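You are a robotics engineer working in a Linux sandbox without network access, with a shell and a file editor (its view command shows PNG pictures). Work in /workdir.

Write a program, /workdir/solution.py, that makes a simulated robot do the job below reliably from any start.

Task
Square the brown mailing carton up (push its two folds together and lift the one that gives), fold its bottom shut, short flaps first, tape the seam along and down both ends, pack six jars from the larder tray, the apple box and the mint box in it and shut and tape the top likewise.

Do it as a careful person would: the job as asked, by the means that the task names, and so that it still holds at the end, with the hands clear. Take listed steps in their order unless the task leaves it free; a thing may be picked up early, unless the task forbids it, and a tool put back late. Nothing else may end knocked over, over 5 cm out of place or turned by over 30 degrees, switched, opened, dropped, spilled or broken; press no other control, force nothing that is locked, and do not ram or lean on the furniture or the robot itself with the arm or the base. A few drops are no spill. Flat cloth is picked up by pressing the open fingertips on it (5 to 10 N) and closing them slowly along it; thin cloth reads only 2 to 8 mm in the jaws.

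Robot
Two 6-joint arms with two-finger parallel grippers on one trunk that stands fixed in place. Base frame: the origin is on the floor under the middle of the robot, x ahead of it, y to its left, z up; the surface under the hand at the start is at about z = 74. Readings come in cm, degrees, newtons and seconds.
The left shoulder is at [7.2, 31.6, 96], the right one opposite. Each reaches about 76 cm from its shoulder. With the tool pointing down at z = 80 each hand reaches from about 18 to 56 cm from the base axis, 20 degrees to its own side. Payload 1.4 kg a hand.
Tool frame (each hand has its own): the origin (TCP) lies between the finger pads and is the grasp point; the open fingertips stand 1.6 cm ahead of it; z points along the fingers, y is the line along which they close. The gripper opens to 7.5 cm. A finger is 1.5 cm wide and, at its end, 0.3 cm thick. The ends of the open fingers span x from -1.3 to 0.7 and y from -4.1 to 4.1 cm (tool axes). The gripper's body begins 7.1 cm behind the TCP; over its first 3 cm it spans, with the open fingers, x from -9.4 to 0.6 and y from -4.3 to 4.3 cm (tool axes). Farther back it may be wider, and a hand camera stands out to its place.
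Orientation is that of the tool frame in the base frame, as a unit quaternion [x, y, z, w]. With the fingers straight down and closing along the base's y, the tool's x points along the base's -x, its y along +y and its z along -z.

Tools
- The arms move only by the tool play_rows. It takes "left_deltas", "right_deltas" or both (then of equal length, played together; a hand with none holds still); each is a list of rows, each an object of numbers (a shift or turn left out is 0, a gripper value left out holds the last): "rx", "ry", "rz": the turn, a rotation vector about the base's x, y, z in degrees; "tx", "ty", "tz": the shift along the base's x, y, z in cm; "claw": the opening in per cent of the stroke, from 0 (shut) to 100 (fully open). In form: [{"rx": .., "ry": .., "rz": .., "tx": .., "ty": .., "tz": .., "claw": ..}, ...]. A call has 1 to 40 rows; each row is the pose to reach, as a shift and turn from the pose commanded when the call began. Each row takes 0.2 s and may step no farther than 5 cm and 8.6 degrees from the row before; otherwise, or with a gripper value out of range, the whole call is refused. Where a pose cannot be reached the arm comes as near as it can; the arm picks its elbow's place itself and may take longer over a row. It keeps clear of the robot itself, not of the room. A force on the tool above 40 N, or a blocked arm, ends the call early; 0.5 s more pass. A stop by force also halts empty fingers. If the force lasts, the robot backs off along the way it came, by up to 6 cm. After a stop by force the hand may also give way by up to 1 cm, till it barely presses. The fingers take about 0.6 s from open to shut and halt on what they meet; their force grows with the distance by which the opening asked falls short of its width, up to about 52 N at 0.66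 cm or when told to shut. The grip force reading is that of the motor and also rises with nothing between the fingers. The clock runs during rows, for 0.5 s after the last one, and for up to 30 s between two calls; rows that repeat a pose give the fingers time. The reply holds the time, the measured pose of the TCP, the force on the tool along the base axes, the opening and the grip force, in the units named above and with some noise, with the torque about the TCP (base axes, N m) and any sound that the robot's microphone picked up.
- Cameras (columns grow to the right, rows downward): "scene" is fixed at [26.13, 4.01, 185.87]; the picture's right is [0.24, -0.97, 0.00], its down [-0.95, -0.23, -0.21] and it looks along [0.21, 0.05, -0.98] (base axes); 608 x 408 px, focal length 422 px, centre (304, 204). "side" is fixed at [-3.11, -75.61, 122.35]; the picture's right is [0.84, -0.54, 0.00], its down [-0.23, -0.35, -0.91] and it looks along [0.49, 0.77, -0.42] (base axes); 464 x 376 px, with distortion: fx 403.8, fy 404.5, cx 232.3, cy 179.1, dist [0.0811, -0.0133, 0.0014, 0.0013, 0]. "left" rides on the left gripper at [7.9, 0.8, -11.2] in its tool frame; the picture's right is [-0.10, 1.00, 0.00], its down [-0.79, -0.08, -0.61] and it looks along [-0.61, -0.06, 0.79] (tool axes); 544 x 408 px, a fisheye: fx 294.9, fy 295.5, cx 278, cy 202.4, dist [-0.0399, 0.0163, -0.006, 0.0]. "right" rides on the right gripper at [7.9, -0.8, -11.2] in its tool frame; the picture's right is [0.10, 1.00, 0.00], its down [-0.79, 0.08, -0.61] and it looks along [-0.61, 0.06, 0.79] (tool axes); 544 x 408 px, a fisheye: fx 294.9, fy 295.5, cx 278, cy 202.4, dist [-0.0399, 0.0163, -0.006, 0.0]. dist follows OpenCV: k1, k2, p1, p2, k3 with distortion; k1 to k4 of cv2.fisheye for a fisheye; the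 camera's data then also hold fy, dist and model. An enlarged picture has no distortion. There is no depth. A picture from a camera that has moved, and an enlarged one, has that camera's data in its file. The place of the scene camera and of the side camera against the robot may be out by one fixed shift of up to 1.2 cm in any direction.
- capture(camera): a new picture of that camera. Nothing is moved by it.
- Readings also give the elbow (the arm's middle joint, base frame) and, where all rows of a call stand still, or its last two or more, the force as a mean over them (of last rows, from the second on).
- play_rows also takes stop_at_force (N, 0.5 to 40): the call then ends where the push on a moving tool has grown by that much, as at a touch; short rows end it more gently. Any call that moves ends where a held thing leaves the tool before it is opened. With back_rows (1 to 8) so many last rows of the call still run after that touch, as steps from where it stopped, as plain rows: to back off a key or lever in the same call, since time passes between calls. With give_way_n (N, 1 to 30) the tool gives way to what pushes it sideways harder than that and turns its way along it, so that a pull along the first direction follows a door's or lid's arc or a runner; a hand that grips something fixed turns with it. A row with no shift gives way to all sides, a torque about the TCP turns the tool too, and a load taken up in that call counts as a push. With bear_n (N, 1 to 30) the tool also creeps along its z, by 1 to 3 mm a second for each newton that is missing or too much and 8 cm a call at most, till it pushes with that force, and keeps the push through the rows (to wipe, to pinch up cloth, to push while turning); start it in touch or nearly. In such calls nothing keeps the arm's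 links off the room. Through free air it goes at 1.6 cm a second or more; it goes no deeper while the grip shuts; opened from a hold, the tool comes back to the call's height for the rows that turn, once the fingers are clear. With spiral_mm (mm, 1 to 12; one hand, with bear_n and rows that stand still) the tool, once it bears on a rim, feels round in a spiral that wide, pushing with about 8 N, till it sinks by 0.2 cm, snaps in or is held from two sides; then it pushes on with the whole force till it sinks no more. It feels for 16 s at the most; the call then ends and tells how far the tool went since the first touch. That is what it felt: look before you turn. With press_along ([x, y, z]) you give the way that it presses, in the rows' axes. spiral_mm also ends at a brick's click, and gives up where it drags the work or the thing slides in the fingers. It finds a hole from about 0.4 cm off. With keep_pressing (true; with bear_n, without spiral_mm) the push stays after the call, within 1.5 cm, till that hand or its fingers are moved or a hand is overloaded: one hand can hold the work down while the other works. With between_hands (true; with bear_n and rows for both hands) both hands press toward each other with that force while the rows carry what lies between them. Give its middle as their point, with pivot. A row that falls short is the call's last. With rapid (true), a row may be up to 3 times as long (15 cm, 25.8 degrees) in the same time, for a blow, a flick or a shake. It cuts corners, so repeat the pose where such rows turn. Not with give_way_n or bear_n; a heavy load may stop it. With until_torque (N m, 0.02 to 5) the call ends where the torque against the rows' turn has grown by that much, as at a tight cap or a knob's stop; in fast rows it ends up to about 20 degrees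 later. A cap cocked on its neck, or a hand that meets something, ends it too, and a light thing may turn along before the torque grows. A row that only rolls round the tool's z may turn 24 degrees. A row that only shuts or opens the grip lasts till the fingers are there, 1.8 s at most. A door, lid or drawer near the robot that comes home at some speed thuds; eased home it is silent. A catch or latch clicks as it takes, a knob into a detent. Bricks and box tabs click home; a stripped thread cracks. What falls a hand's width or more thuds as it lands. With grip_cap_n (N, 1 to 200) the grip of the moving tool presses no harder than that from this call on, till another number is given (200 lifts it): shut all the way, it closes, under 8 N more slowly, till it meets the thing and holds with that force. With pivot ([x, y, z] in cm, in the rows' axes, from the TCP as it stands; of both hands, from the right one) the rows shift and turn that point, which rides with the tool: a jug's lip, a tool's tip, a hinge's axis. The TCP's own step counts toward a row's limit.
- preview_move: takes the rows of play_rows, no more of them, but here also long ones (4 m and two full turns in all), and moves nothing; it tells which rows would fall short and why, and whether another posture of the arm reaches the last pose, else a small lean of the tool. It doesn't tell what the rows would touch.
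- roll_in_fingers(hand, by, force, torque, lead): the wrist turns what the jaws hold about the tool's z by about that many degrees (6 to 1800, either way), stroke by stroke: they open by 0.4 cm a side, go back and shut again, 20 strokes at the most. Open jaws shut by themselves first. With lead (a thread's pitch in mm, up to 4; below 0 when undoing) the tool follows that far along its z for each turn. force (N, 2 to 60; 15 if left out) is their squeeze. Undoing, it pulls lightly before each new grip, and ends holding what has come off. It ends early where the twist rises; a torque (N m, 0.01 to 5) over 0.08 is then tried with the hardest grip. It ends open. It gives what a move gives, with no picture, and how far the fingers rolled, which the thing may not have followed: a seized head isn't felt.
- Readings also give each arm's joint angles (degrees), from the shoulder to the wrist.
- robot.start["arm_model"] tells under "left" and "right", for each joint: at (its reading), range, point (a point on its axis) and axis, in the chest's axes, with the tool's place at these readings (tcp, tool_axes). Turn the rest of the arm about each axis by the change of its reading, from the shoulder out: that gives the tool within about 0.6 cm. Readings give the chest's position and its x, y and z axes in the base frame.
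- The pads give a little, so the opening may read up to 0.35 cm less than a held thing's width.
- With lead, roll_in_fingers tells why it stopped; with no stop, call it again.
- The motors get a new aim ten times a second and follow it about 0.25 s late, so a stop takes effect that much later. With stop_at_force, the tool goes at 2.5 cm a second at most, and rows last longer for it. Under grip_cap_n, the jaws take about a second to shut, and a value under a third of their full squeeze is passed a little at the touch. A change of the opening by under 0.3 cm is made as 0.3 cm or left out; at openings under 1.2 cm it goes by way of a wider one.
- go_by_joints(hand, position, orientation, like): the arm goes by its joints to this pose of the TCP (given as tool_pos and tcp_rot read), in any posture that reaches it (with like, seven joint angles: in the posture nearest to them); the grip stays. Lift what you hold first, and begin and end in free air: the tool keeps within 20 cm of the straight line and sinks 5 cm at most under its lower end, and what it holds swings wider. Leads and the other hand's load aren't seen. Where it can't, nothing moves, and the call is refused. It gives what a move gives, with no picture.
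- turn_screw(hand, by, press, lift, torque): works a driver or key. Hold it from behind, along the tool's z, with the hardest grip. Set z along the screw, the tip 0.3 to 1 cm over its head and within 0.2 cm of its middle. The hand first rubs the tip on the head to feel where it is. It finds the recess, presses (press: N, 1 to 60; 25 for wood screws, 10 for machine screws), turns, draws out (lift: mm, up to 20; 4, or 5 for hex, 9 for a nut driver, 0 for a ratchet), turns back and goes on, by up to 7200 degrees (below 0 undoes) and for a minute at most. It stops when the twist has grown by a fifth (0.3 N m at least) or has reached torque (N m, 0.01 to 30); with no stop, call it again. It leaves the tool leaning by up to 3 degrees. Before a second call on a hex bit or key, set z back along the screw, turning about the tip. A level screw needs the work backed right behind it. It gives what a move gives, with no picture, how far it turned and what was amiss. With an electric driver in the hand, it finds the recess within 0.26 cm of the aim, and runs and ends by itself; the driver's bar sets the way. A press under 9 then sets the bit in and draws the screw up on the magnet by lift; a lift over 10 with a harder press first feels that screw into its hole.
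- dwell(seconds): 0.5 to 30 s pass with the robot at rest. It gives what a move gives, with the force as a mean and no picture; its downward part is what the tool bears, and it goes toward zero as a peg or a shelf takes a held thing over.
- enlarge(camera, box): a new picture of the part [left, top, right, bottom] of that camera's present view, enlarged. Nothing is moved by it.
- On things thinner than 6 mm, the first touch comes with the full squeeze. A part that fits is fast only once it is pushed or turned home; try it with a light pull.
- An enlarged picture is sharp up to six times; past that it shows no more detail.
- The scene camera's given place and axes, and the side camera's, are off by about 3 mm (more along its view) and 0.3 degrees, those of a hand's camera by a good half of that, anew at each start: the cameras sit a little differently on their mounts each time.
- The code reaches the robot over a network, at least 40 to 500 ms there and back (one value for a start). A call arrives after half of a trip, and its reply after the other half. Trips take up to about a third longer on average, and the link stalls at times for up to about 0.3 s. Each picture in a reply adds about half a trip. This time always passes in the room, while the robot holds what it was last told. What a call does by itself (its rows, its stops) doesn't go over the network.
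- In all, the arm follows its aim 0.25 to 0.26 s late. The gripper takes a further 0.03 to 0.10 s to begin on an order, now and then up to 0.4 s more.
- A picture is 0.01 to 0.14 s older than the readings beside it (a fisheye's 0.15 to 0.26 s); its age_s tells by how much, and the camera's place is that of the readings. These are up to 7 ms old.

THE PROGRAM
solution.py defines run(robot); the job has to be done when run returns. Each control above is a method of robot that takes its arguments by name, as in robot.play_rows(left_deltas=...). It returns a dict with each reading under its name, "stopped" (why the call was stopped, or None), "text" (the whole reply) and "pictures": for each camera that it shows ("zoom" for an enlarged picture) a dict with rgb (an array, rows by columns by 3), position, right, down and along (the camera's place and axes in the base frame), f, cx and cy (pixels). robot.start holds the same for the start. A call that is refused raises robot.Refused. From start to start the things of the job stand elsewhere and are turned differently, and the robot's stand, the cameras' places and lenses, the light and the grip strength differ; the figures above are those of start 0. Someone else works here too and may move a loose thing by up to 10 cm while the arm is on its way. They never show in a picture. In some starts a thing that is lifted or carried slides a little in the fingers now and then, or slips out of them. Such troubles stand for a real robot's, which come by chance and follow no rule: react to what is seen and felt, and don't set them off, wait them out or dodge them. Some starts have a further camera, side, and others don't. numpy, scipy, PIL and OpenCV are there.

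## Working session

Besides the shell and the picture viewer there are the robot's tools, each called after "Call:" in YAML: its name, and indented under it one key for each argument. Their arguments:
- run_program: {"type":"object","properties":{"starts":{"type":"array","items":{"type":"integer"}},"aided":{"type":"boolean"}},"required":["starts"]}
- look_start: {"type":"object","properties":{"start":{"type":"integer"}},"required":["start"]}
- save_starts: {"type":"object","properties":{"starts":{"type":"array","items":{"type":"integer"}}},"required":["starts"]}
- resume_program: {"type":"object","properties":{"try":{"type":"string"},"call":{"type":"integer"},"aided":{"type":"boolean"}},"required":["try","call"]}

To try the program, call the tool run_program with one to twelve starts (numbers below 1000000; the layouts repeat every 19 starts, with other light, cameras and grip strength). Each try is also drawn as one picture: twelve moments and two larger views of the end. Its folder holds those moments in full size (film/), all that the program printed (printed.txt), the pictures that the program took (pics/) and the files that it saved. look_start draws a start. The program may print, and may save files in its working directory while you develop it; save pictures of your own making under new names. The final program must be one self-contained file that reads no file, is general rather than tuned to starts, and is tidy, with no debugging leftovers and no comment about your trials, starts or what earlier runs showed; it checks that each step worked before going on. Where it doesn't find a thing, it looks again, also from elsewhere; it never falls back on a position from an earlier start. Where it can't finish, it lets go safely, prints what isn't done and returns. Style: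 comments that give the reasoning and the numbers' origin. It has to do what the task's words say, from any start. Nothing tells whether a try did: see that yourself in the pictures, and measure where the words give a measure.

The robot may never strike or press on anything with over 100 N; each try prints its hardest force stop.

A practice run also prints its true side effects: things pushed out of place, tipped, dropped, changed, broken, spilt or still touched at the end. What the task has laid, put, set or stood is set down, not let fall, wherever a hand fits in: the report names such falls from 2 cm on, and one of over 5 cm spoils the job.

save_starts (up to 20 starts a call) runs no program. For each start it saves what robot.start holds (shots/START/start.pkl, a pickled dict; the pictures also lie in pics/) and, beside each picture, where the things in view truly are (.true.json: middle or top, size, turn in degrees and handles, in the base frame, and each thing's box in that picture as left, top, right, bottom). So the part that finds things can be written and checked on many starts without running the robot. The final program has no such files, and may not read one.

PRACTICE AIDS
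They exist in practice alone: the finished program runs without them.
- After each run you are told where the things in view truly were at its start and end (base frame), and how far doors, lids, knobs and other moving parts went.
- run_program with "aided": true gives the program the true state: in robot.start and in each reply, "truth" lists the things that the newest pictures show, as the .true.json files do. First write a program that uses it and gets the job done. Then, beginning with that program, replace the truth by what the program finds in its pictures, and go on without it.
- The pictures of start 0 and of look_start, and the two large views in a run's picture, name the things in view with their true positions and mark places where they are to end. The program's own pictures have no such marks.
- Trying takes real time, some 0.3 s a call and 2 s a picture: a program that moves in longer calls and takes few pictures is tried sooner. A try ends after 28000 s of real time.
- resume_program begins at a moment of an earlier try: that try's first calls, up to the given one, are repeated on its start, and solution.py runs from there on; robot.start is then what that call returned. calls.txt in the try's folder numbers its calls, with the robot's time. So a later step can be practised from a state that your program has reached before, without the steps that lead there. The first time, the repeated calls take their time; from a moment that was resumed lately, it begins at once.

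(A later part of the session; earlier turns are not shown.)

```bash
cd /workdir && cat src/i_job.py
```

```text
# ------------------------------------------------------------------- the job

class Job(Bench):
    def __init__(self, robot):
        Bench.__init__(self, robot)
        self.packed = {}      # each packed thing's pose in the carton's frame
        self.parking = None
        # Should the present step be broken off: other ways in which the carton may then be, and the flap that was in work.
        self.maybe, self.in_work = [], []

    # ---- planning

    def plan(self):
        """Chooses where the carton is squared, taped and packed, and where the gun waits meanwhile."""
        gun = self.things["tape gun"]
        gone = ("carton", "bench", gun.name)
        squaring, bottom, laying, top = squaring_work(), sealing_work(ON_FLAPS), laying_work(), sealing_work(ON_BOTTOM)

        def sealing_place(work, height, near):
            def margins(frame):
                if height == ON_BOTTOM:     # the packed carton has to leave the gun's own place free
                    yield gun.distance(placed(frame, work.shapes[0]))
                yield from self.margins(work.at(frame), gone)
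                yield self.corner_hold(frame, height, gone)[1]
            return best(places(np.arange(34, 49), np.arange(-14, 9), range(110, 139, 4), near), margins)

        self.standing, a = sealing_place(bottom, ON_FLAPS, place(42, -7, 126))
        self.upright, b = sealing_place(top, ON_BOTTOM, place(40, -2, 122))

        def lane_margins(flat):
            yield from self.margins(squaring.at(flat), gone)
            yield self.slant_for(tube(flat, 90), self.standing, gone)[1]

        def spot_margins(spot):
            yield from self.margins(laying.at(spot), gone)
            yield self.slant_for(laid_down(spot), self.upright, gone)[1]

        self.lane, c = best(places(np.arange(40, 53, 1.5), np.arange(-24, 9, 1.5), range(-15, 16, 5), self.flat), lane_margins)
        self.spot, d = best(places(np.arange(38, 53, 2), np.arange(-14, 5, 2), range(100, 126, 5), place(42, -6, 115)), spot_margins)
        works = [squaring.at(self.lane), bottom.at(self.standing), laying.at(self.spot), top.at(self.upright)]
        balls = np.vstack([b for w in works for b in w.shapes[:2] + [arm_and_hand(*hold) for hold in w.holds]])
        taken = Balls(balls[balls[:, 2] - balls[:, 3] < TABLE + 9])
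        grip, _ = self.handiest("right", gun, gun.grips())

        def parking_margins(pose):
            yield self.support(pose(np.array([HUB, ROLLER, (-1, 0, 0)]))) - 1
            for g in (TAPE_GRIP, grip):
                yield from self.reach("right", gun, g, pose)
            yield from self.margins(Work([], [gun.shape(pose)], []), ("bench", gun.name))
            yield taken.distance(gun.shape(pose))

        self.parking, e = best(places(np.arange(16, 55, 2), np.arange(-66, -10, 2), range(-180, 180, 10),
                                      place(35, -46, 60, TABLE + GUN_Z)), parking_margins)
        self.note("margins", a, b, c, d, e)
        if min(a, b, c, d, e) < -0.5:
            raise Failed("there is no room on the bench to work in")

    def slant_for(self, carton, goal, ignore=("carton", "bench")):
        """The slant at which the left hand can best raise the carton, and its margin."""
        return best(SLANTS, lambda s: self.margins(raising_work(carton, goal, s), ignore))

    def corner_hold(self, frame, height, ignore=("carton", "bench")):
        """The left hand's hold that keeps farthest from the gun on its way round the near end, and its margin."""
        guns = [frame @ gun_at(height, *s) for s in ((8, 1.2, 25), *ROUND_CORNER, (12.55, -5, 50), (12.55, -5, 36))]
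        swept = Balls(np.vstack([b for g in guns for b in (
            placed(g, Gun.balls), placed(g @ TAPE_GRIP, hand_shape(2.2)), arm_shape("right", g @ TAPE_GRIP))]))

        def margins(hold):
            yield swept.distance(arm_shape("left", hold)) - 1.8     # the handle's end sways by that much
            yield swept.distance(placed(hold, hand_shape(0.0))) - 0.5
            yield from self.margins(Work([("left", hold, 0)], [], []), ignore)

        return best([frame @ hold for hold in corner_holds(height)], margins)

    # ---- keeping track of the carton

    def see_carton(self, others=(), flaps=(), skews=()):
        """Fits the carton, or one of the other ways in which it may be, to a new picture; tells how far it has moved."""
        rig, before = self.rig, self.carton

        def look(guesses, half, reach, turn, share=0.05):
            view = rig.close_up(guesses[0].middle, half)
            edges = EdgeMap(view, silhouette(view, np.vstack([arm.shape(arm.at) for arm in rig.arms.values()]), 0.5))
            fits = [fit_carton(edges, guess, reach, turn, flaps, skews) for guess in guesses]
            # A lying carton's outline finds up to 6 cm more of edge on a standing one than that does itself.
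            fit = max(fits, key=lambda f: f.score + 6 * (f is fits[0]))
            self.note("fit", view, fit)
            # Where it is expected, little has to show: seen from straight above, an open carton is hardly more than its rim.
            least = np.interp(min(change(fit.carton.pose, guess.pose) for guess in [before, *others]), [1, 4], [0.01, share])
            return fit.carton if fit.share > least else None

        if any(arm.push.any() for arm in rig.arms.values()):
            found = look([before], 24, 4, 12.5) or before      # with a hand pressing on it, it cannot have gone far
        else:
            found = look([before, *others], 24, 12, 25) or look([before, *others], 40, 24, 90, 0.09)
            if found is not None and np.linalg.norm(found.middle - before.middle) > 5:
                found = look([found], 24, 4, 12.5, 0.035)
        if found is None:
            raise Failed("cannot make out the carton")
        self.things["carton"] = found
        for name, pose in self.packed.items():
            self.things[name].pose = self.carton.pose @ pose
        return change(before.pose, found.pose)

    def hover(self, claw, **poses):
        """Brings the hands to poses in the carton's frame, following the carton if it is moved meanwhile."""
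        for _ in range(4):
            for side, pose in poses.items():
                self.rig.travel(side, self.carton.pose @ pose, claw[side] if isinstance(claw, dict) else claw)
            if self.see_carton() < 2:
                return
        raise Failed("the carton does not keep still")

    def slide(self, goal, holds, slack=1.0, press=3, above=3):
        """Drags the carton to where the goal is, under shut fingertips whose holds on its top are given in its frame."""
        rig, up = self.rig, self.carton.pose.R[2]

        def off():
            return max(np.linalg.norm(self.carton.middle - goal.middle) / 1.3, self.carton.pose.gap(goal.pose)[1] / 3.5) / slack

        for arm in rig.arms.values():
            arm.contact = TIP
        for _ in range(4):
            if off() < 1:
                return
            self.hover(0, **{s: hold.shifted(above * up) for s, hold in holds.items()})
            before = self.carton
            rig.move(**{s: before.pose @ hold.shifted(0.8 * up) for s, hold in holds.items()}, step=1)
            rise = rig.feel({s: before.pose @ hold for s, hold in holds.items()})
            start, end = ({s: c.pose @ hold.shifted(rise.get(s, -0.5) * up) for s, hold in holds.items()} for c in (before, goal))
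            # The joints' friction takes 2.5 N a hand, and the carton's half of what presses on it.
            pull = {s: (2.5 + press / 2) * unit(end[s].p - start[s].p) * min(1, start[s].gap(end[s])[0] / 2) for s in SIDES}
            rig.move(**start, push=-press * EZ, rows=2)
            rig.move(**end, push={s: pull[s] - press * EZ for s in SIDES}, step=1.2, turn=3)
            rig.move(**end, push=-press * EZ)
            rig.move(**{s: p.shifted((above + 1) * EZ) for s, p in end.items()}, push=0)
            self.things["carton"] = goal
            self.see_carton([before])
        if off() > 2.3:
            raise Failed("the carton cannot be slid to its place")

    # ---- squaring

    @property
    def flat(self):
        """The frame of the carton as it lies flat, or lay before its walls were raised."""
        return self.carton.pose @ tube(Pose(), 90 + self.carton.skew).pose.inv()

    def on_flat(self, **poses):
        """From the flat carton's frame to that of the carton."""
        return {side: self.carton.pose.inv() @ self.flat @ pose for side, pose in poses.items()}

    def raise_walls(self):
        """Pushes the folds together and lifts the right one, whose short wall lies underneath and so can swing up.
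        Tells by how much the right hand felt the bench to be higher than thought."""
        rig, left, right, begin = self.rig, self.rig.left, self.rig.right, 90 + self.carton.skew
        rise = dict(left=0, right=0)

        def hands(angle, apart=0.0, up=0.0):
            return dict(left=self.flat @ left_stop(apart, rise["left"] + up), right=self.flat @ right_lift(angle, apart, rise["right"] + up))

        def press(angle, force, **how):
            poses = hands(angle)
            way = unit(poses["left"](LEFT_STOP) - poses["right"](RIGHT_LIFT))
            rig.move(**poses, push=dict(left=-force * way, right=force * way), rows=3, **how)
            return np.linalg.norm(left.at(LEFT_STOP) - right.at(RIGHT_LIFT))

        for force in (13, 18, 24):
            if begin < 12:
                self.slide(tube(self.lane, begin), self.on_flat(left=drag("left"), right=drag("right")))
            left.contact, right.contact = LEFT_STOP, RIGHT_LIFT
            self.hover(dict(left=0, right=100), **self.on_flat(left=left_stop(1.2, 3.5), right=right_lift(begin, 1.2, 3.5)))
            rig.move(**hands(begin, 1.2, 0.6), step=1.5)
            if begin >= 12:
                break
            touch = hands(FLAT, 1.2)
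            rise.update(rig.feel(dict(left=touch["left"], right=touch["right"].shifted(-0.75 * EZ))))
            rig.move(**hands(FLAT, 1.2), push=0)
            rig.move(**hands(FLAT), step=0.4)
            span = press(FLAT, 6, step=0.5, hold=1)
            press(10, 6, step=0.5)
            press(10, force, step=0.5, hold=1)
            press(16, force - 2, step=0.8)
            # At 28 degrees the folds are 1.1 cm nearer to each other; a carton that only tilts keeps its length.
            shrunk = span - press(28, force - 5, step=0.8)
            self.note("shrunk", rise, span, shrunk)
            if shrunk > 0.6:
                break
            press(FLAT, 3, step=0.8)
            rig.move(**hands(FLAT, 1.2), push=0)
            rig.move(**hands(FLAT, 1.2, 3.5))
            rise.update(left=0, right=0)
            self.see_carton()
        else:
            raise Failed("the carton's folds do not give")
        for angle, force in ((max(begin, 38), 6), (max(begin, 50), 4), (max(begin, 70), 3), (90, 2)):
            press(angle, force, step=0.8)
        self.things["carton"] = tube(self.flat, 90)
        self.see_carton()
        return rise["right"]

    def square(self):
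        for _ in range(3):
            if self.carton.skew > -15:
                return
            self.set_creases()
        if self.carton.skew <= -15:
            raise Failed("the carton does not stay square")

    def set_creases(self):
        rig = self.rig
        self.maybe = [tube(self.lane, angle) for angle in (FLAT, 45, 90)]
        rise = self.raise_walls()

        # The creases spring back by some 43 degrees, so the walls are folded that far past square and held a while.
        def astride(angle, **how):
            return self.flat @ right_straddle(angle, **how).shifted(rise * EZ)

        axes = self.flat.R
        rig.move(right=[astride(90, lean=29, drop=1.0), astride(92)], step=0.8, turn=4)
        rig.move(right=astride(92), push=axes @ vec(0, 2, -7), rows=3)
        rig.move(left=rig.left.aim.shifted(axes @ vec(0, 3, 3)), push=0)
        rig.travel("left", READY["left"])
        rig.move(right=[astride(a) for a in np.arange(96, 133, 4)], push=axes @ vec(0, 1, -6), step=1)
        rig.call("dwell", seconds=8)
        rig.move(right=[astride(115)] + [astride(a).shifted(axes @ vec(0, -1, 1)) for a in (100, 85)], push=0, step=0.8)
        rig.move(right=rig.right.aim.shifted(axes @ vec(-3, -4, 4)))
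        rig.travel("right", READY["right"])
        self.see_carton(self.maybe[:2], skews=LYING_SKEWS)

    def stand(self, goal):
        """Takes the lying carton by the upper one of the flaps that face the robot and stands it up, these flaps on top.
        A standing one is moved by the same flap."""
        rig, arm, height = self.rig, self.rig.left, self.carton.height

        def there():
            return not self.carton.lying and change(self.carton.pose, goal) < 5

        if there():
            return
        self.square()
        arm.contact = TIP
        slant, _ = self.slant_for(self.carton, goal)
        hold = flap_hold(height, slant, 18 * self.carton.lying)
        self.hover(100, left=hold.shifted(-5 * hold.R[:, 2]))
        before, grip = self.carton, self.carton.pose @ hold
        path = raising(before, goal, slant)
        self.maybe = [before, before.changed(goal), before.changed(tip_at(
            vec(*goal.p[:2], TABLE + HALF_WIDE + CARD / 2), goal.R @ rot(EX, -90), vec(0, 0, height - DEEP / 2)))]
        rig.move(left=grip, step=1.5)
        rig.move(left=grip, claw=0, hold=4, grip_cap_n=20)
        if not 0.1 < arm.gap < 1:
            raise Failed("cannot get hold of the carton's flap")
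        arm.carry(jaws=arm.gap)
        rig.move(left=path, step=1.5, turn=5)
        end = goal @ flap_hold(height, slant, 0)
        rig.move(left=end, step=0.5, turn=3)
        arm.carry()
        self.things["carton"] = before.changed(goal)
        rig.move(left=end, claw=50, hold=2, grip_cap_n=200)
        rig.move(left=end.shifted(-5 * end.R[:, 2]))
        rig.travel("left", READY["left"])
        self.see_carton(self.maybe[::2], skews=STANDING_SKEWS if height == ON_FLAPS else ())
        if not there():
            raise Failed("the carton does not stand where it should")

    # ---- folding

    def spread_long(self):
        """A long flap that leans in by 3 degrees bars the short ones; bent outward by 20, it springs back to upright."""
        poses = spreading(self.carton.height)
        self.hover(0, right=poses[0].shifted(4 * EZ))
        self.rig.move(right=[self.carton.pose @ p for p in poses + [poses[0].shifted(4 * EZ)]], step=2)

    def fold_short(self, flap):
        """Folds a short flap past level, after which it rests at about 60 degrees."""
        rig, arm, height, out = self.rig, self.rig.right, self.carton.height, FACING[flap]
        for attempt in range(4):
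            begin = max(self.carton.angles[flap], 0)
            if begin > 40:
                return
            if attempt:
                self.spread_long()
            arm.contact, self.in_work = vec(-2, 0, 0), [flap]
            back = [short_fold(flap, height, begin).shifted(2.5 * EZ)]
< truncated lines 288-353 >
...right", self.carton.pose @ above_pin, 0)
        else:
            if height == ON_BOTTOM:     # the hands have brushed the flaps while packing
                self.spread_long()
            else:
                self.stand(self.standing)
            self.fold_short(FAR)
            self.fold_short(NEAR)
            self.hover(0, right=bar(height, 5.5))
            self.fold_first()
            rig.move(right=self.carton.pose @ above_pin)
        self.carton.angles[:3] = 90, 90, 90
        self.see_carton()

        # Pinning that flap with 14 N also holds the carton against the push on the second.
        right.contact = TIP_EDGE
        rig.move(right=self.carton.pose @ pin(height).shifted(1.5 * EZ), step=2)
        rig.move(right=self.carton.pose @ pin(height), push=-3 * EZ, step=0.5)
        rig.move(right=right.aim, push=-14 * EZ, rows=3)
        self.check_level(right, "first")
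        rig.move(left=left.aim.shifted(self.carton.pose.R @ vec(1, 0, 2.5)), push=0, step=1)
        rig.move(left=left.aim.shifted(self.carton.pose.R @ vec(9, 0, 4)))
        self.start_long(SECOND)
        rig.play(dict(left=self.fork_rows(SECOND, np.linspace(52, 90, 9))))
        left.contact = TIP_EDGE
        rig.move(left=left.aim, push=-20 * EZ, rows=3)
        rig.move(right=self.carton.pose @ pin(height).shifted(4 * EZ), push=0, step=1.2)
        self.carton.angles[SECOND] = 90
        right.contact = TIP
        self.check_level(left, "second")
        if self.astray:
            raise Failed("the carton has left its place")

    @property
    def station(self):
        return self.standing if self.carton.height == ON_FLAPS else self.upright

    @property
    def astray(self):
        """Folding shifts the carton by up to 3 cm; from 5 on, the arms would meet in taping it."""
        return change(self.carton.pose, self.station) > 4.5

    def check_level(self, arm, which):
        """A hand that presses a flap shut has to end on the lid; one that stays behind has a fingertip caught in the seam."""
        miss = arm.at(arm.contact) - arm.aim(arm.contact)
        self.note("level", which, miss[2], miss @ self.carton.pose.R[:, 1])
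        if miss[2] > 1.5 or arm is self.rig.left and abs(miss @ self.carton.pose.R[:, 1]) > 1.5:
            raise Failed("the %s long flap does not shut" % which)

    def press_long(self):
        """Both long flaps, which rest about half shut, are pressed level by the left hand's two fingertips."""
        rig, height = self.rig, self.carton.height
        if self.astray:
            # A flap takes 5 N to hold down there, and the packed carton weighs 11 N.
            holds = {s: lid_drag(s, height, 3) for s in SIDES}
            self.slide(self.carton.changed(self.station), holds, 1.6, 8 if height == ON_FLAPS else 13, 6)
            rig.travel("right", READY["right"])
        pose, gap = fork(SECOND, height, 90, 1.5)
        rig.left.contact = TIP_EDGE
        self.hover(claw_for(gap), left=pose.shifted(7.5 * EZ))
        rig.move(left=self.carton.pose @ pose, push=-7 * EZ, step=0.8)
        rig.move(left=rig.left.aim, push=-20 * EZ, rows=3)
        self.carton.angles = [90] * 4
        self.check_level(rig.left, "second")

    # ---- taping

    def fetch_gun(self, gun):
        """Brings the gun to the carton's far end, hanging as it should."""
        for _ in range(3):
            if self.take("right", gun, [TAPE_GRIP]) is None:
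                raise Failed("the tape gun is out of reach")
            self.hover(0, right=gun_at(self.carton.height, *gun_start(self.carton.height)) @ TAPE_GRIP)
            if gun_sits_right(self.rig.look("right"), self.rig.right.at @ TAPE_GRIP.inv()):
                return
            self.put("right", self.parking)
        raise Failed("the tape gun keeps sliding in the fingers")

    def lay_strip(self):
        """One strip, with the left hand on the shut flaps and the gun in the right."""
        rig = self.rig
        strip = Strip(rig, self.carton)
        whole = strip.begin()
        if whole:
            # The tape now holds the flaps; the left hand makes way and holds the carton by its corner. The roller's 6 N
            # on the near end would swing the empty carton round that corner unless it bears about three times as much.
            corner, _ = self.corner_hold(self.carton.pose, self.carton.height)
            rig.move(left=rig.left.aim.shifted(2.5 * EZ), push=0, step=1)
            rig.move(left=corner.shifted(2 * EZ), claw=0)
            rig.move(left=corner, step=0.7)
            rig.move(left=corner, push=-20 * EZ, rows=3)
            whole = strip.end()
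        self.note("strip", whole, strip.harder)
        self.carton.taped = whole
        strip.let_up()
        rig.move(left=rig.left.aim.shifted(2.5 * EZ), push=0, step=1)
        rig.move(left=rig.left.aim.shifted(4 * EZ - 3 * rig.left.aim.R[:, 2]), step=1.5)
        rig.travel("left", READY["left"])
        strip.leave()
        rig.right.contact = rig.left.contact = TIP

    def tape(self):
        gun = self.things["tape gun"]
        if not self.carton.taped:
            if not self.rig.left.push.any():
                if self.astray or self.handiest("right", gun, [TAPE_GRIP])[1] < 0.8:
                    self.bring(gun, self.parking)
                self.fold()
            self.fetch_gun(gun)
            self.lay_strip()
            self.put("right", self.parking)
        self.bring(gun, self.parking)
        self.see_carton([self.carton.released()])
        if not self.carton.taped:
            raise Failed("the tape does not hold the flaps from end to end")

    # ---- turning over

    def lay_down(self):
        """A fingertip on each end wall, to one side of the carton's weight: lifted, it swings onto its side by itself."""
        rig = self.rig
        # Where it was taped, the right hand cannot get round its far end.
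        self.slide(self.carton.changed(self.spot @ BEFORE_PINCH), {s: lid_drag(s) for s in SIDES}, 2.2)
        for side in SIDES:
            rig.arms[side].contact = PINCH_TIPS[side]
        self.hover(0, **{s: beside_pinch(s, Pose(PINCH)) for s in SIDES})
        self.maybe = [self.carton, laid_down(self.spot), Carton(self.spot @ Pose((0, -10, 0)), ON_BOTTOM)]

        def hands(*axes, apart=0.0):
            return {s: [pinch(s, axis, apart) for axis in axes] for s in SIDES}

        def squeeze(axis):
            return {s: -7 * hand_sign(s) * axis.R[:, 0] for s in SIDES}

        first = self.carton.pose @ Pose(PINCH)
        rig.move(**hands(first, apart=1.5))
        rig.move(**hands(first), step=0.6)
        rig.move(**hands(first), push=squeeze(first), rows=4, hold=1)
        rig.move(**hands(first.shifted((PINCH_CLEAR - PINCH[2]) * EZ)), step=1)
        # If it hangs short of level, the flaps' edge lands first: the hands go forward as they sink, so that it need not slide.
        high, *sinking, last = (self.spot @ Pose((0, y, z)) for y, z in ((3, PINCH_CLEAR), (3, 15.5), (-1, 12.8), (0, PINCH_LYING - 0.2)))
        rig.move(**hands(high), push=squeeze(high), step=1.2, turn=3, hold=3)
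        rig.move(**hands(*sinking, last), step=0.8)
        rig.move(**hands(last, apart=0.3), push=0, rows=3)
        rig.move(**hands(last, apart=2))
        rig.move(**{s: beside_pinch(s, last) for s in SIDES})
        self.things["carton"] = laid_down(self.spot)
        for side in SIDES:
            rig.arms[side].contact = TIP
            rig.travel(side, READY[side])
        self.see_carton(self.maybe[::2])

    def turn_over(self):
        if self.carton.height == ON_FLAPS:
            self.lay_down()
        if self.carton.height == ON_FLAPS:
            raise Failed("the carton does not turn over")
        self.stand(self.upright)

    # ---- packing

    def pack(self, side, names, slot):
        """Packs one of the named things: one that has been begun with, else the nearest that is handy."""
        rig, arm = self.rig, self.rig.arms[side]
        choice = sorted((self.things[n] for n in names if n not in self.packed), key=lambda t: (t.home is None, t.centre[0]))
        thing, tall = choice[0], choice[0].tall
        grips = [top_grip(yaw, slot.lean) for yaw in (sorted(range(-180, 180, 15), key=abs) if isinstance(thing, Jar) else (0, 180))]
        if thing.home is None:
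            thing = next((t for t in choice if self.handiest(side, t, grips)[1] > 0.8), thing)
        self.make_way(side)
        grip = self.fetch(side, thing, grips)
        hold = slot_pose(slot, tall) @ top_grip(0, slot.lean)
        self.see_carton()
        # The way in: half way to the middle and 1.5 cm over the flaps' edges, tilted if the arm needs it; then over its place.
        over = self.carton.pose @ hold.shifted(vec(-slot.x / 2, -slot.y / 2, ON_BOTTOM + HINGE_TO_EDGE + 1.5 - FLOOR))
        entry = eased(side, over, over(0, 0, tall))
        rig.travel(side, entry)
        # Should it land on a rim, it is tried a little to the middle, to the empty end, and to either side.
        for shift in ((0, 0), -0.6 * unit((slot.x, slot.y)), (-0.7, 0), (-0.3, 0.7), (-0.3, -0.7), (0.6, 0)):
            frame = self.carton.pose
            way_down = frame @ hold.shifted(vec(slot.dx + shift[0], slot.dy + shift[1], 0))
            above = way_down.shifted(7.8 * EZ)
            above = eased(side, above, above(0, 0, tall), 3)
            rig.move(**{side: above}, step=2, turn=5, hold=1)
            if arm.adrift:
                arm.catch_up()
            if self.lower(side, way_down):
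                break
            self.note("blocked", frame.inv()(arm.at.p) - hold.p)
            rig.move(**{side: arm.aim.shifted(1.5 * EZ)})
            self.see_carton()
        else:
            raise Failed("the %s does not go into the carton" % thing.name)
        hold = frame @ hold
        rig.move(**{side: Pose((*hold.p[:2], arm.aim.p[2]), hold.R)}, step=0.7)
        self.let_go(side, hold @ grip.inv(), 0.5)
        rig.move(**{side: [above, entry]}, step=2.5)
        self.check_packed(side, thing)
        self.packed[thing.name] = frame.inv() @ thing.pose

    def check_packed(self, side, thing):
        """It was felt to go down to the floor. Glare or a flap may hide it now, and deep shade on card has the lids' colour,
        so it is amiss only if it is seen lying at the same place from the hand and, with the hand away, from above."""
        def seen(view):
            return self.search(thing, view, thing.centre, 5) or self.search(thing, view, thing.centre, 7, True) or thing.pose

        found = seen(self.rig.look(side))
        if found.R[2, 2] < 0.5:
            self.clear_view(READY)
            again = seen(self.rig.close_up(thing.centre, 26))
            found = again if np.linalg.norm(again(thing.middle) - found(thing.middle)) < JAR_RADIUS else thing.pose
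        self.note("packed", thing.name, found.p - thing.pose.p, found.R[2, 2])
        thing.pose = found
        if thing.rest is not thing.rests[0]:
            raise Failed("the %s has fallen over in the carton" % thing.name)

    def close_top(self):
        for name in self.packed:
            del self.things[name]
        self.packed = {}
        self.fold()

    def return_gun(self):
        gun = self.things["tape gun"]
        self.bring(gun, gun.home)
        self.clear_view(READY)
        self.refind(gun)
        if change(gun.pose, gun.home) > 3.5:
            raise Failed("the tape gun is not back in its place")

    # ---- the whole

    def steps(self):
        jars = ["jar %d" % k for k in range(1, 7)]
        return [("look the bench over", self.survey), ("find room to work in", self.plan),
                ("move the tape gun aside", lambda: self.bring(self.things["tape gun"], self.parking)),
                ("square the carton up", self.square), ("stand it bottom up", lambda: self.stand(self.standing)),
                ("fold the bottom shut", self.fold), ("tape the bottom", self.tape), ("turn the carton over", self.turn_over),
                *[("pack jar %d" % (k + 1), functools.partial(self.pack, "left", jars, SLOTS[k])) for k in range(6)],
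                *[("pack the " + name, functools.partial(self.pack, "right", [name], slot)) for name, slot in zip(BOXES, SLOTS[6:])],
                ("fold the top shut", self.close_top), ("tape the top", self.tape), ("put the tape gun back", self.return_gun)]

    def recover(self):
        """Takes both hands clear and looks how things stand."""
        if self.parking and not self.carton.taped and max(self.carton.angles) > 60:
            # The flaps spring back, unless the beginning of a strip holds them.
            self.maybe, self.things["carton"] = [self.carton] * (min(self.carton.angles) == 90), self.carton.released()
        for side in reversed(SIDES):
            self.withdraw(side)
        if self.parking is None:
            return
        stiff = self.carton.taped or self.carton.height == ON_BOTTOM
        self.see_carton(self.maybe, self.in_work, () if stiff else LYING_SKEWS if self.carton.lying else STANDING_SKEWS)
        gun = self.things["tape gun"]
        if gun.fallen:
            for box in self.loose(Box):     # it may have hit them as it fell
                box.fallen = True
            self.refind(gun)
        for thing in self.loose():
            # What cannot be found now may lie hidden by the gun; it is looked for again when it is needed.
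            with contextlib.suppress(Failed):
                if thing.fallen:
                    self.refind(thing)
        self.right_gun(gun)

    def persist(self, step, tries=7):
        """Does a step. Each one starts from how things stand, so after a mishap it is simply begun again."""
        for attempt in range(tries):
            try:
                if attempt:
                    self.recover()
                step()
                self.maybe, self.in_work = [], []
                return
            except Failed as mishap:
                self.note("MISHAP", mishap)
                if attempt == tries - 1:
                    raise

    def give_up(self):
        """Lets go of everything, and puts the gun back if that can still be done."""
            self.persist(self.recover, 1)
        gun = self.things.get("tape gun")
        if gun and gun.home:
                self.persist(self.return_gun, 2)
        for side in SIDES:
                self.withdraw(side)


def run(robot):
    job = Job(robot)
    steps = job.steps()
    for k, (name, step) in enumerate(steps):
        try:
            job.persist(step)
        except Exception as reason:     # whatever it was, the hands have to come clear
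            job.give_up()
            print("Not done: %s (%s)." % (", ".join(name for name, _ in steps[k:]), reason))
            return
    print("Done: the carton is packed and taped.")
```

```bash
cd /workdir && sed -n 285,356p src/i_job.py
```

```text
                self.spread_long()
            arm.contact, self.in_work = vec(-2, 0, 0), [flap]
            back = [short_fold(flap, height, begin).shifted(2.5 * EZ)]
            self.hover(0, right=back[0])
            frame = self.carton.pose
            rig.move(right=frame @ short_fold(flap, height, begin).shifted(0.6 * EZ))
            rows = [(frame @ short_fold(flap, height, a), 0,
                     -frame.R @ (np.interp(a, [0, 30, 90], [1.5, 3.2, 4]) * EZ + np.interp(a, [0, 30, 90], [0.5, 0.9, 0]) * out))
                    for a in np.linspace(begin, 105, 19)]
            rig.play(dict(right=rows[:8]))
            self.note("short", flap, arm.at.p[2] - arm.aim.p[2])
            if arm.at.p[2] - arm.aim.p[2] < 1.5:      # a flap that has stayed upright holds the hand 2 cm too high by now
                rig.play(dict(right=rows[8:] + rows[-1:] * 8))
                back = [short_fold(flap, height, a) for a in (85, 65)] + [short_fold(flap, height, 60).shifted(4.5 * EZ)]
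                self.carton.angles[flap] = 60
            rig.move(right=[frame @ p for p in back], push=0, step=1.5)
            self.see_carton(flaps=[flap])
        if self.carton.angles[flap] <= 40:
            raise Failed("a short flap does not fold")

    def fork_rows(self, flap, angles):
        """The left hand's rows for a long flap. The jaws only follow changes of 0.3 cm or more."""
        rows, gap = [], STROKE * self.rig.left.claw / 100
        for angle in angles:
            pose, wanted = fork(flap, self.carton.height, angle)
            rows.append((self.carton.pose @ pose, claw_for(gap), -np.interp(angle, [10, 25, 50, 65], [6, 5.1, 5.1, 6]) * EZ))
            gap = wanted if abs(wanted - gap) > 0.33 else gap
        return rows + [(rows[-1][0], claw_for(gap), rows[-1][2])] * 2

    def start_long(self, flap):
        """Sets the left hand astride a long flap and folds it a little over half way."""
        rig, arm, height = self.rig, self.rig.left, self.carton.height
        self.in_work = [flap]
        wide, opening = fork(flap, height, 0, 4.5 - fork(flap, height, 0)[1])
        self.hover(claw_for(opening), left=wide.shifted(5.6 * EZ))
        rig.move(left=self.carton.pose @ wide.shifted(0.7 * EZ), step=1.2)
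        pose, opening = fork(flap, height, 0)
        outer = np.sign(FACING[flap] @ pose.R[:, 1])
        arm.contact = vec(0.5, 1.5 * outer, 0)
        rig.move(left=self.carton.pose @ pose, claw=claw_for(opening), push=-4 * EZ, rows=3, hold=1)
        arm.contact = vec(0.5, outer, 0.5)
        rig.play(dict(left=self.fork_rows(flap, np.linspace(0, 52, 12))))
        self.carton.angles[flap] = 52
        self.see_carton(flaps=[flap])
        if self.carton.angles[flap] < 25:
            raise Failed("a long flap does not fold")

    def fold_first(self):
        """A long flap jams on a short one that is not level, so the right hand bars both till the first lies over them."""
        rig, height = self.rig, self.carton.height
        rig.right.contact = vec(-5, 0, -1.55)
        rig.move(right=self.carton.pose @ bar(height, 5.5), claw=0)
        rig.move(right=self.carton.pose @ bar(height, -0.5), push=-5 * EZ, step=0.8)
        self.carton.angles[:2] = 95, 95
        self.start_long(FIRST)
        rises = (-0.5, -0.5, 0.5, 3, 5.5, 6, 6, 6, 6, 6, 6)
        rig.play(dict(left=self.fork_rows(FIRST, (52, 55, 57, 58, 62, 68, 75, 82, 90)),
                      right=[(self.carton.pose @ bar(height, r), 0, -5 * EZ * (r < 0)) for r in rises]))

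    def fold(self):
        """Shuts the four flaps, the short ones first, and leaves the left hand holding the long ones down."""
        rig, left, right, height = self.rig, self.rig.left, self.rig.right, self.carton.height
        if min(self.carton.angles[FIRST:]) > 36:
            return self.press_long()
        above_pin = Pose((-3, 0, height + 8), down(-90, 24))
        if self.carton.angles[FIRST] > 36:
            self.start_long(FIRST)
            rig.play(dict(left=self.fork_rows(FIRST, np.linspace(52, 90, 9))))
            rig.travel("right", self.carton.pose @ above_pin, 0)
        else:
            if height == ON_BOTTOM:     # the hands have brushed the flaps while packing
                self.spread_long()
```

```bash
cd /workdir && cat src/h_bench.py
```

```text
# ------------------------------------------------------------ handling things

PARK = {s: Pose((14, 56 * hand_sign(s), 98), down(60 * hand_sign(s))) for s in SIDES}
READY = {s: Pose((27, 42 * hand_sign(s), 100), down(20 * hand_sign(s), 15)) for s in SIDES}
BOXES = {"apple box": "red", "mint box": "green"}


class Bench:
    """What stands on the bench, and the handling of single things."""

    def __init__(self, robot):
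        self.rig = Rig(robot)
        self.things = self.rig.obstacles
        self.in_hand = {}

    @property
    def carton(self):
        return self.things["carton"]

    def loose(self, kind=Thing):
        return [t for t in self.things.values() if isinstance(t, kind)]

    # ---- looking

    def map(self):
        bench = map_bench(self.rig)
        middle = bench.seen & (np.abs(bench.points[..., 1]) < 45) & (np.abs(bench.points[..., 0] - 55) < 20)
        bench.wood = self.rig.wood["scene"] = wood_tint(bench.rgb[middle])
        return bench

    def survey(self):
        rig = self.rig
        rig.move(**PARK, step=4.5, turn=8.2)
        bench = self.map()
        inside = np.abs(find_flat_carton(bench).inv()(bench.points))
        calibrate(rig, bench, bench.seen & ((inside[..., 0] > FLAT_WIDE / 2 + 3) | (inside[..., 1] > FLAT_LONG / 2 + 3)))
        self.corner = vec(*find_bench_edges(bench))
        # The instruction card stands at the back of the bench, 52 cm or more behind its edge.
        self.things["card"] = Block(Pose((self.corner[0] + 57, 0, TABLE)), (10, 200, 70))
        rig.move(**PARK, step=4.5, turn=8.2)
        self.take_stock(self.map())

    def support(self, points):
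        """How far these points are inside the bench's front edge and right end."""
        return np.min(np.atleast_2d(points)[:, :2] - self.corner)

    def on_bench(self, point, depth=56):
        """The things of the job stand within 50 cm of the bench's edge and 112 cm of its right end; a fall may add 6."""
        return self.support(point) > 0 and np.all(point[:2] < self.corner + (depth, depth + 62))

    def take_stock(self, bench):
        """Finds the things of the job on a map of the bench, and what that doesn't show from the hands."""
        def find(things, floor=TABLE, others=()):
            poses, middle = [], vec(*self.corner + (25, 56), TABLE)
            for view, near, half in itertools.chain([(bench, middle, 56)], self.wide_views(middle)):
                for _, pose in things[0].rests[0].sightings(view, near, half, floor, others):
                    if self.on_bench(pose.p, 50) and all(np.linalg.norm(pose.p - p.p) > 3 for p in poses):
                        poses.append(pose)
                if len(poses) >= len(things):
                    break
            else:
                raise Failed("cannot find the " + things[-1].name)
            for thing, pose in zip(things, poses):
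                self.things[thing.name], thing.pose = thing, pose
            return things

        self.things["carton"] = tube(find_flat_carton(bench), FLAT)
        gun = find([Gun("tape gun")])
        places_ = [jar.centre for jar in find([Jar("jar %d" % k) for k in range(1, 7)], TABLE + TRAY_FLOOR, gun)]
        low, high = np.min(places_, 0)[:2], np.max(places_, 0)[:2]
        self.things["tray"] = Block(Pose((*(low + high) / 2, TABLE + 0.7)), (*high - low + 10, 1.4))
        for name, colour in BOXES.items():
            find([Box(name, colour)], TABLE, gun)

    def over_carton(self, point):
        return not self.carton.lying and np.all(np.abs(self.carton.pose.inv()(point)[:2]) < (HALF_LONG, HALF_WIDE))

    def in_carton(self, point):
        return self.over_carton(point) and self.carton.height == ON_BOTTOM and self.carton.angles[FIRST] < 30

    def in_tray(self, point):
        """How far a point is inside the tray's rim."""
        tray = self.things["tray"]
        return np.min((tray.half - np.abs(tray.pose.inv()(point)))[:2])

    def floor_under(self, point):
        if self.over_carton(point):
            return TABLE + (FLOOR if self.in_carton(point) else self.carton.height + 0.25)
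        return TABLE + TRAY_FLOOR * (self.in_tray(point) > 0)

    def search(self, thing, view, near, half, fallen=False):
        """Where a view shows a thing within half cm of a place, not counting the others: None if it doesn't."""
        others = [t for t in self.loose() if t is not thing and not t.fallen]
        hidden = [t for t in others if fallen or not isinstance(t, type(thing))]
        floor, fits = TABLE if fallen else self.floor_under(near), []
        for rest in thing.rests if fallen else [thing.rest]:
            for score, pose in rest.sightings(view, near, half, floor, hidden, [thing.pose] * (not fallen), self.on_bench):
                centre = pose(thing.middle)
                if self.on_bench(centre) and all(np.linalg.norm(centre - t.centre) > 3 for t in others):
                    # Of the poses that look the same, the one nearest to the last; and on the surface that is there.
                    turn = rotvec(thing.pose.R @ pose.R.T)[2] * (rest is thing.rest)
                    pose = pose.turned(EZ, rest.period * round(turn / rest.period) if rest.period else turn, centre)
                    sight = centre - view.pose.p
                    fits.append((score, pose.shifted(sight / sight[2] * (self.floor_under(centre) - floor))))
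        self.note("fits", thing.name, [(round(float(s), 2), p(thing.middle).round(1).tolist()) for s, p in fits[:6]])
        return max(fits, key=lambda f: f[0] if fallen else -change(f[1], thing.pose), default=(0, None))[1]

    def clear_view(self, poses):
        for side, arm in self.rig.arms.items():
            if not arm.push.any():
                self.rig.travel(side, poses[side])

    def wide_views(self, near):
        """Views of the bench with the place that each is searched round: from above, then from a hand held high."""
        self.clear_view(PARK)
        yield self.map(), vec(*self.corner + (25, 56), TABLE), 62
        for point in [near] + [vec(self.corner[0] + x, y, TABLE) for x in (28, 12) for y in (-55, -20, 20, 50)]:
            side = SIDES[int(point[1] < 0)]
            toward = heading(point - vec(6, 30 * hand_sign(side), 0))
            self.make_way(side)
            self.rig.travel(side, eased(side, Pose((*(point - 8 * level(toward))[:2], 101), down(toward))), 100)
            yield self.rig.look(side), point, 28

    def refind(self, thing, side=None):
        """Looks where a thing is now, and tells how far it has moved: from the hand over it, else from above with the
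        hands out of the way, and at last all over the bench, in whatever way it may lie."""
        rig, found = self.rig, None
        if side and not thing.fallen:
            found = self.search(thing, rig.look(side), thing.centre, 7)
        if found is None and not thing.fallen:
            self.clear_view(READY)
            found = self.search(thing, rig.close_up(thing.centre, 26), thing.centre, 20)
        if found is None:
            thing.fallen = True
            found = next(filter(None, (self.search(thing, *view, True) for view in self.wide_views(thing.centre))), None)
        if found is None:
            raise Failed("cannot find the " + thing.name)
        moved, thing.pose, thing.fallen = change(thing.pose, found), found, False
        return moved

    # ---- room

    def margins(self, work, ignore=()):
        """One by one: the support, the room to the joint limits (4 degrees count as 1 cm), and the distance to other things."""
        if len(work.feet):
            yield self.support(work.feet)
        for side, pose, _ in work.holds:
            yield self.rig.arms[side].room(pose) / 4
            yield own_room(side, pose)
        others = [thing for name, thing in self.things.items() if name not in ignore]
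        for balls in itertools.chain(work.shapes, (arm_and_hand(*hold) for hold in work.holds)):
            yield min(thing.distance(balls) for thing in others)

    def opening(self, thing, grip, pose):
        """The claw for going round a thing; there is little room in the carton."""
        return claw_for(thing.jaws(grip) + (1.2 if self.in_carton(pose(thing.middle)) else 3))

    def reach(self, side, thing, grip, pose=None):
        """The margins for taking a thing by a grip, or for setting it down so at another place."""
        pose = pose or thing.pose
        hold, claw = pose @ grip, self.opening(thing, grip, pose)
        hand = placed(hold, hand_shape(round(STROKE * claw / 100, 1)))
        yield 5 * (np.min(hand[:, 2] - hand[:, 3]) - TABLE)       # half a centimetre over the bench is ample
        holds = [hold, hold.shifted(HOVER * EZ)] + [backed_off(hold, HOVER)] * underhand(hold)
        yield from self.margins(Work([(side, pose, claw) for pose in holds], [], []), (thing.name, "tray", "bench"))

    def handiest(self, side, thing, grips, pose=None):
        """The first of these grips that is handy, or else the best one; and its margin."""
        return best(grips, lambda g: self.reach(side, thing, g, pose), 1.0)

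    def free_places(self, thing, rests, count=40):
        """Poses in which a thing would have room on the bench or on the tray, the nearest first."""
        others = [t for name, t in self.things.items() if name not in (thing.name, "tray", "bench")]
        radius = np.linalg.norm(thing.balls[:, :3] - thing.middle, axis=1).max()
        near = Pose((min(thing.centre[0], 42), thing.centre[1], TABLE))
        points = (p.p for p in places(np.arange(20, 61, 3), np.arange(-60, 61, 3), [0], near))
        points = (p for p in points if self.support(p) > 5 and abs(self.in_tray(p)) > 3.2 and not self.over_carton(p)
                  and min(t.distance(np.array([[*p + 3 * EZ, min(radius, 6)]])) for t in others) > 1.5)
        for point in itertools.islice(points, count):
            for rest, yaw in itertools.product(rests, range(0, 360, 30)):
                pose = place(*point[:2], yaw, self.floor_under(point)) @ rest.pose
                if min(t.distance(thing.shape(pose)) for t in others) > 1.5:
                    yield pose

    # ---- taking and putting

    def take(self, side, thing, grips):
        """Lifts a thing by the first grip that is handy, and tells which that was; None if there is none."""
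        rig, arm, rest, misses = self.rig, self.rig.arms[side], thing.rest, 0
        for _ in range(6):
            grip, margin = self.handiest(side, thing, grips)
            if margin < 0.4 or thing.rest is not rest:
                return None
            claw, above = self.opening(thing, grip, thing.pose), backed_off(thing.pose @ grip, HOVER)
            rig.travel(side, above, claw)
            # A gun on edge is placed better by the scene camera than by the hand's slanting view.
            if not isinstance(rest, Askew) and self.refind(thing, side) > 1.2:
                continue
            hold = thing.pose @ grip
            rig.travel(side, above, claw)
            rig.move(**{side: backed_off(hold, 3.5)}, step=2)
            if not rig.move(**{side: hold}, step=1, hold=1, stop_at_force=18):
                rig.move(**{side: hold}, claw=0, hold=2, grip_cap_n=thing.squeeze)
                if abs(arm.gap - thing.jaws(grip)) < 0.6:
                    thing.home = thing.home or thing.pose
                    self.in_hand[side] = self.things.pop(thing.name), grip
                    arm.carry(thing.shape(grip.inv()), grip.inv()(thing.middle), thing.weight, arm.gap)
                    rig.move(**{side: hold.shifted(HOVER * EZ)}, step=2)
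                    return grip
            rig.move(**{side: arm.aim}, claw=claw, hold=1, grip_cap_n=200)
            rig.move(**{side: backed_off(hold, HOVER)}, step=2)
            thing.fallen, misses = True, misses + 1
            if misses == 2:
                break
            self.refind(thing)
        raise Failed("cannot get hold of the " + thing.name)

    def lower(self, side, hold):
        """Sinks a held thing to just over its place; tells whether it got there, or nearly so if it hangs lower than it did."""
        touched = self.rig.move(**{side: hold.shifted(0.8 * EZ)}, step=1.5, stop_at_force=14)
        return not touched or self.rig.arms[side].at.p[2] - hold.p[2] < self.in_hand[side][0].slack

    def let_go(self, side, pose, opening=2.0):
        """Stands the held thing down from just over its place, opens the fingers and lifts them off it."""
        rig, arm = self.rig, self.rig.arms[side]
        thing, grip = self.in_hand.pop(side)
        hold = pose @ grip
        arm.carry()
        self.things[thing.name], thing.pose = thing, pose
        thing.fallen = isinstance(thing.rest, Askew)      # it may go over from there
        # Heights are known to 0.35 cm; the arm yields by that much at about 6 N.
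        hold = Pose((*hold.p[:2], max(hold.p[2] - 0.3, arm.aim.p[2] - (0.2 if arm.adrift else 1.1))), hold.R)
        rig.move(**{side: hold}, step=0.5, hold=1)
        rig.move(**{side: arm.aim}, claw=claw_for(thing.jaws(grip) + opening), hold=2, grip_cap_n=200)
        rig.move(**{side: backed_off(hold, 3)}, step=2)

    def put(self, side, pose, anyhow=False):
        """Sets the held thing down at a pose; anyhow, on whatever it meets there."""
        thing, grip = self.in_hand[side]
        hold, self.rig.arms[side].held = pose @ grip, thing.shape(grip.inv())
        self.rig.travel(side, hold.shifted(HOVER * EZ))
        if not self.lower(side, hold) and not anyhow:
            raise Failed("something is in the way of the " + thing.name)
        self.let_go(side, pose)
        self.rig.move(**{side: backed_off(self.rig.arms[side].aim, HOVER - 3)})

    def usable(self, thing, pose, holds=None):
        """Those of the holds (side, grip), or of all that there are, by which a thing can be handled at this pose."""
        holds = itertools.product(SIDES, thing.grips()) if holds is None else holds
        return (hold for hold in holds if all(m > 0.5 for m in self.reach(hold[0], thing, hold[1], pose)))

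    def make_way(self, side):
        """Takes the other hand aside, unless it holds something down."""
        other = SIDES[side == "left"]
        if not self.rig.arms[other].push.any():
            self.rig.travel(other, READY[other])

    def drag(self, thing):
        """Rubber fingertips on a thing hold better than it does on the bench: draws it to where it can be gripped."""
        def room(shift):
            yield self.support(thing.centre + shift) - 3
            yield from self.margins(Work([], [thing.shape(thing.pose.shifted(t * shift)) for t in (0.4, 0.7, 1)], []), (thing.name, "bench"))
            # Toward the middle of the arms' reach, and where there is a choice of grips.
            choice = len(list(itertools.islice(self.usable(thing, thing.pose.shifted(0.8 * shift), holds), 6)))
            yield 1 - abs((thing.centre + shift)[0] - 40) / 40 + choice / 4

        def margins(hold):
            side, first = hold
            yield from self.margins(Work([(side, first.shifted(d), 0) for d in (0 * EZ, shift, 4 * EZ)], [], []), (thing.name,))
            yield 2 * thing.distance(arm_and_hand(side, first.shifted(2 * EZ), 0))

        rig, holds = self.rig, list(itertools.product(SIDES, thing.grips()))
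        shift, spare = best((d * level(h) for d in (6, 10, 14, 18) for h in range(0, 360, 15)), room)
        (side, first), margin = best(((side, tip_at(thing.top, down(toward + roll, lean, toward))) for lean in range(0, 61, 10)
                                      for side in SIDES for toward in range(-90, 91, 30) for roll in (0, 45, -45, 90, -90)), margins)
        self.note("drag", thing.name, side, thing.top, shift, first.R[:, 2], margin)
        if margin < 0.5 or spare < -1:
            raise Failed("the %s is out of reach" % thing.name)
        self.make_way(side)
        rig.travel(side, first.shifted(4 * EZ), 0)
        rig.move(**{side: first.shifted(2 * EZ)}, step=1)
        first = first.shifted((rig.feel({side: first.shifted(0.8 * EZ)}, most=2.3).get(side, -2) + 0.8) * EZ)
        # Twice its weight, and the 2.5 N that the joints' friction takes.
        press = min(2 * thing.weight + 2.5, 7)
        rig.move(**{side: first}, push=-press * EZ, rows=2)
        thing.home, thing.pose, thing.fallen = thing.home or thing.pose, thing.pose.shifted(shift), True
        rig.move(**{side: first.shifted(shift)}, push=(2.5 + press / 2) * unit(shift) - press * EZ, step=1)
        rig.move(**{side: first.shifted(shift + 5 * EZ)}, push=0)
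        self.refind(thing)

    def shift(self, thing, goals):
        """Moves a thing to one of these poses; or else to a place where it can be gripped anew to get there."""
        def best_move(poses):
            return best(((pose, hold) for pose in poses for hold in now), lambda m: itertools.chain(
                self.reach(m[1][0], thing, m[1][1], m[0]), self.reach(m[1][0], thing, m[1][1])), 1.2)

        now = list(self.usable(thing, thing.pose))
        move, margin = best_move(goals)
        if now and margin <= 0.5:
            last = list({h: 0 for goal in goals[::1 + len(goals) // 12] for h in self.usable(thing, goal)})
            rests = list(dict.fromkeys([*thing.rests[:2], thing.rest]))
            move, margin = best_move(p for p in self.free_places(thing, rests) if any(self.usable(thing, p, last)))
        self.note("shift", thing.name, len(now), margin, move and (move[1][0], move[0](thing.middle).round(1), move[0].R[2].round(1)))
        if margin <= 0.5:
            return self.drag(thing)
        pose, (side, grip) = move
        self.make_way(side)
        if self.take(side, thing, [grip]):
            self.put(side, pose)
        if thing.fallen:
            self.refind(thing)

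    def bring(self, thing, goal):
        for _ in range(5):
            if change(thing.pose, goal) <= 2:
                return
            self.shift(thing, [goal])
        raise Failed("the %s cannot be brought to its place" % thing.name)

    def fetch(self, side, thing, grips):
        """Lifts a thing by one of these grips; if it lies on its side or too far off, it is first set down anew."""
        for _ in range(6):
            grip = thing.rest is thing.rests[0] and self.take(side, thing, grips)
            if grip:
                return grip
            goals = (p for p in self.free_places(thing, thing.rests[:1]) if self.handiest(side, thing, grips, p)[1] > 0.9)
            self.shift(thing, list(itertools.islice(goals, 200)))
        raise Failed("the %s is out of reach" % thing.name)

    def right_gun(self, gun):
        """Brings the gun to lie on its plate within reach. Set down at up to 50 degrees from that, it goes over by itself;
        from its hub it gets there by way of standing on its roll and roller."""
        def roomy(pose):
            return any(all(m > 2 for m in self.reach(side, gun, grip, pose)) for side in SIDES for grip in (HANDLE_GRIPS[0], TAPE_GRIP))

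        for _ in range(9):
            self.note("right gun", gun.pose(HUB), gun.pose.R[2])
            if gun.rest is gun.rests[0] and any(self.usable(gun, gun.pose)):
                return
            flat = list(filter(roomy, self.free_places(gun, gun.rests[:1], 60)))
            goals = [tilted(pose, angle) for angle in (0, 22, 36, 50) for pose in flat]
            if gun.pose.R[2, 2] < -0.4:
                goals += self.free_places(gun, [Askew(ON_ROLL[1])], 60)
            self.shift(gun, goals)
        raise Failed("the tape gun cannot be laid on its plate")

    def withdraw(self, side):
        """Frees a hand and takes it clear. What it still holds is set down; what it has lost is noted as fallen."""
        rig, arm = self.rig, self.rig.arms[side]
        arm.contact = TIP
        if side in self.in_hand and arm.jaws and not arm.lost_load():
            thing, grip = self.in_hand[side]
            thing.pose = arm.at @ grip.inv()
            rig.move(**{side: arm.aim.shifted(2 * EZ)}, push=0, step=1)
            pose, margin = best(self.free_places(thing, thing.rests), lambda p: self.reach(side, thing, grip, p), 1.2)
            self.put(side, pose if margin > 0.4 else thing.home, anyhow=True)
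        elif side in self.in_hand:
            thing, grip = self.in_hand.pop(side)
            self.things[thing.name], thing.fallen = thing, True
            thing.pose = place(*(arm.at @ grip.inv()).p[:2], 0) @ thing.rests[0].pose
        pinching = arm.gap > 0.15 and arm.claw < 1
        arm.carry()
        if pinching or arm.adrift or arm.push.any():
            rig.move(**{side: arm.aim}, claw=claw_for(arm.gap + 1.2) if pinching else None, push=0, rows=3, grip_cap_n=200)
            # Flaps spring up round the fingers that leave them, so over the carton the hand rises till it is clear of any.
            tip, rise = arm.at(TIP), 2.5
            if "carton" in self.things and self.over_carton(tip):
                rise = max(rise, TABLE + self.carton.height + HINGE_TO_EDGE + 1.5 - tip[2])
            rig.move(**{side: eased(side, arm.aim.shifted(rise * EZ), room=2)}, step=1, hold=1)
            arm.catch_up()
        rig.travel(side, READY[side])
```

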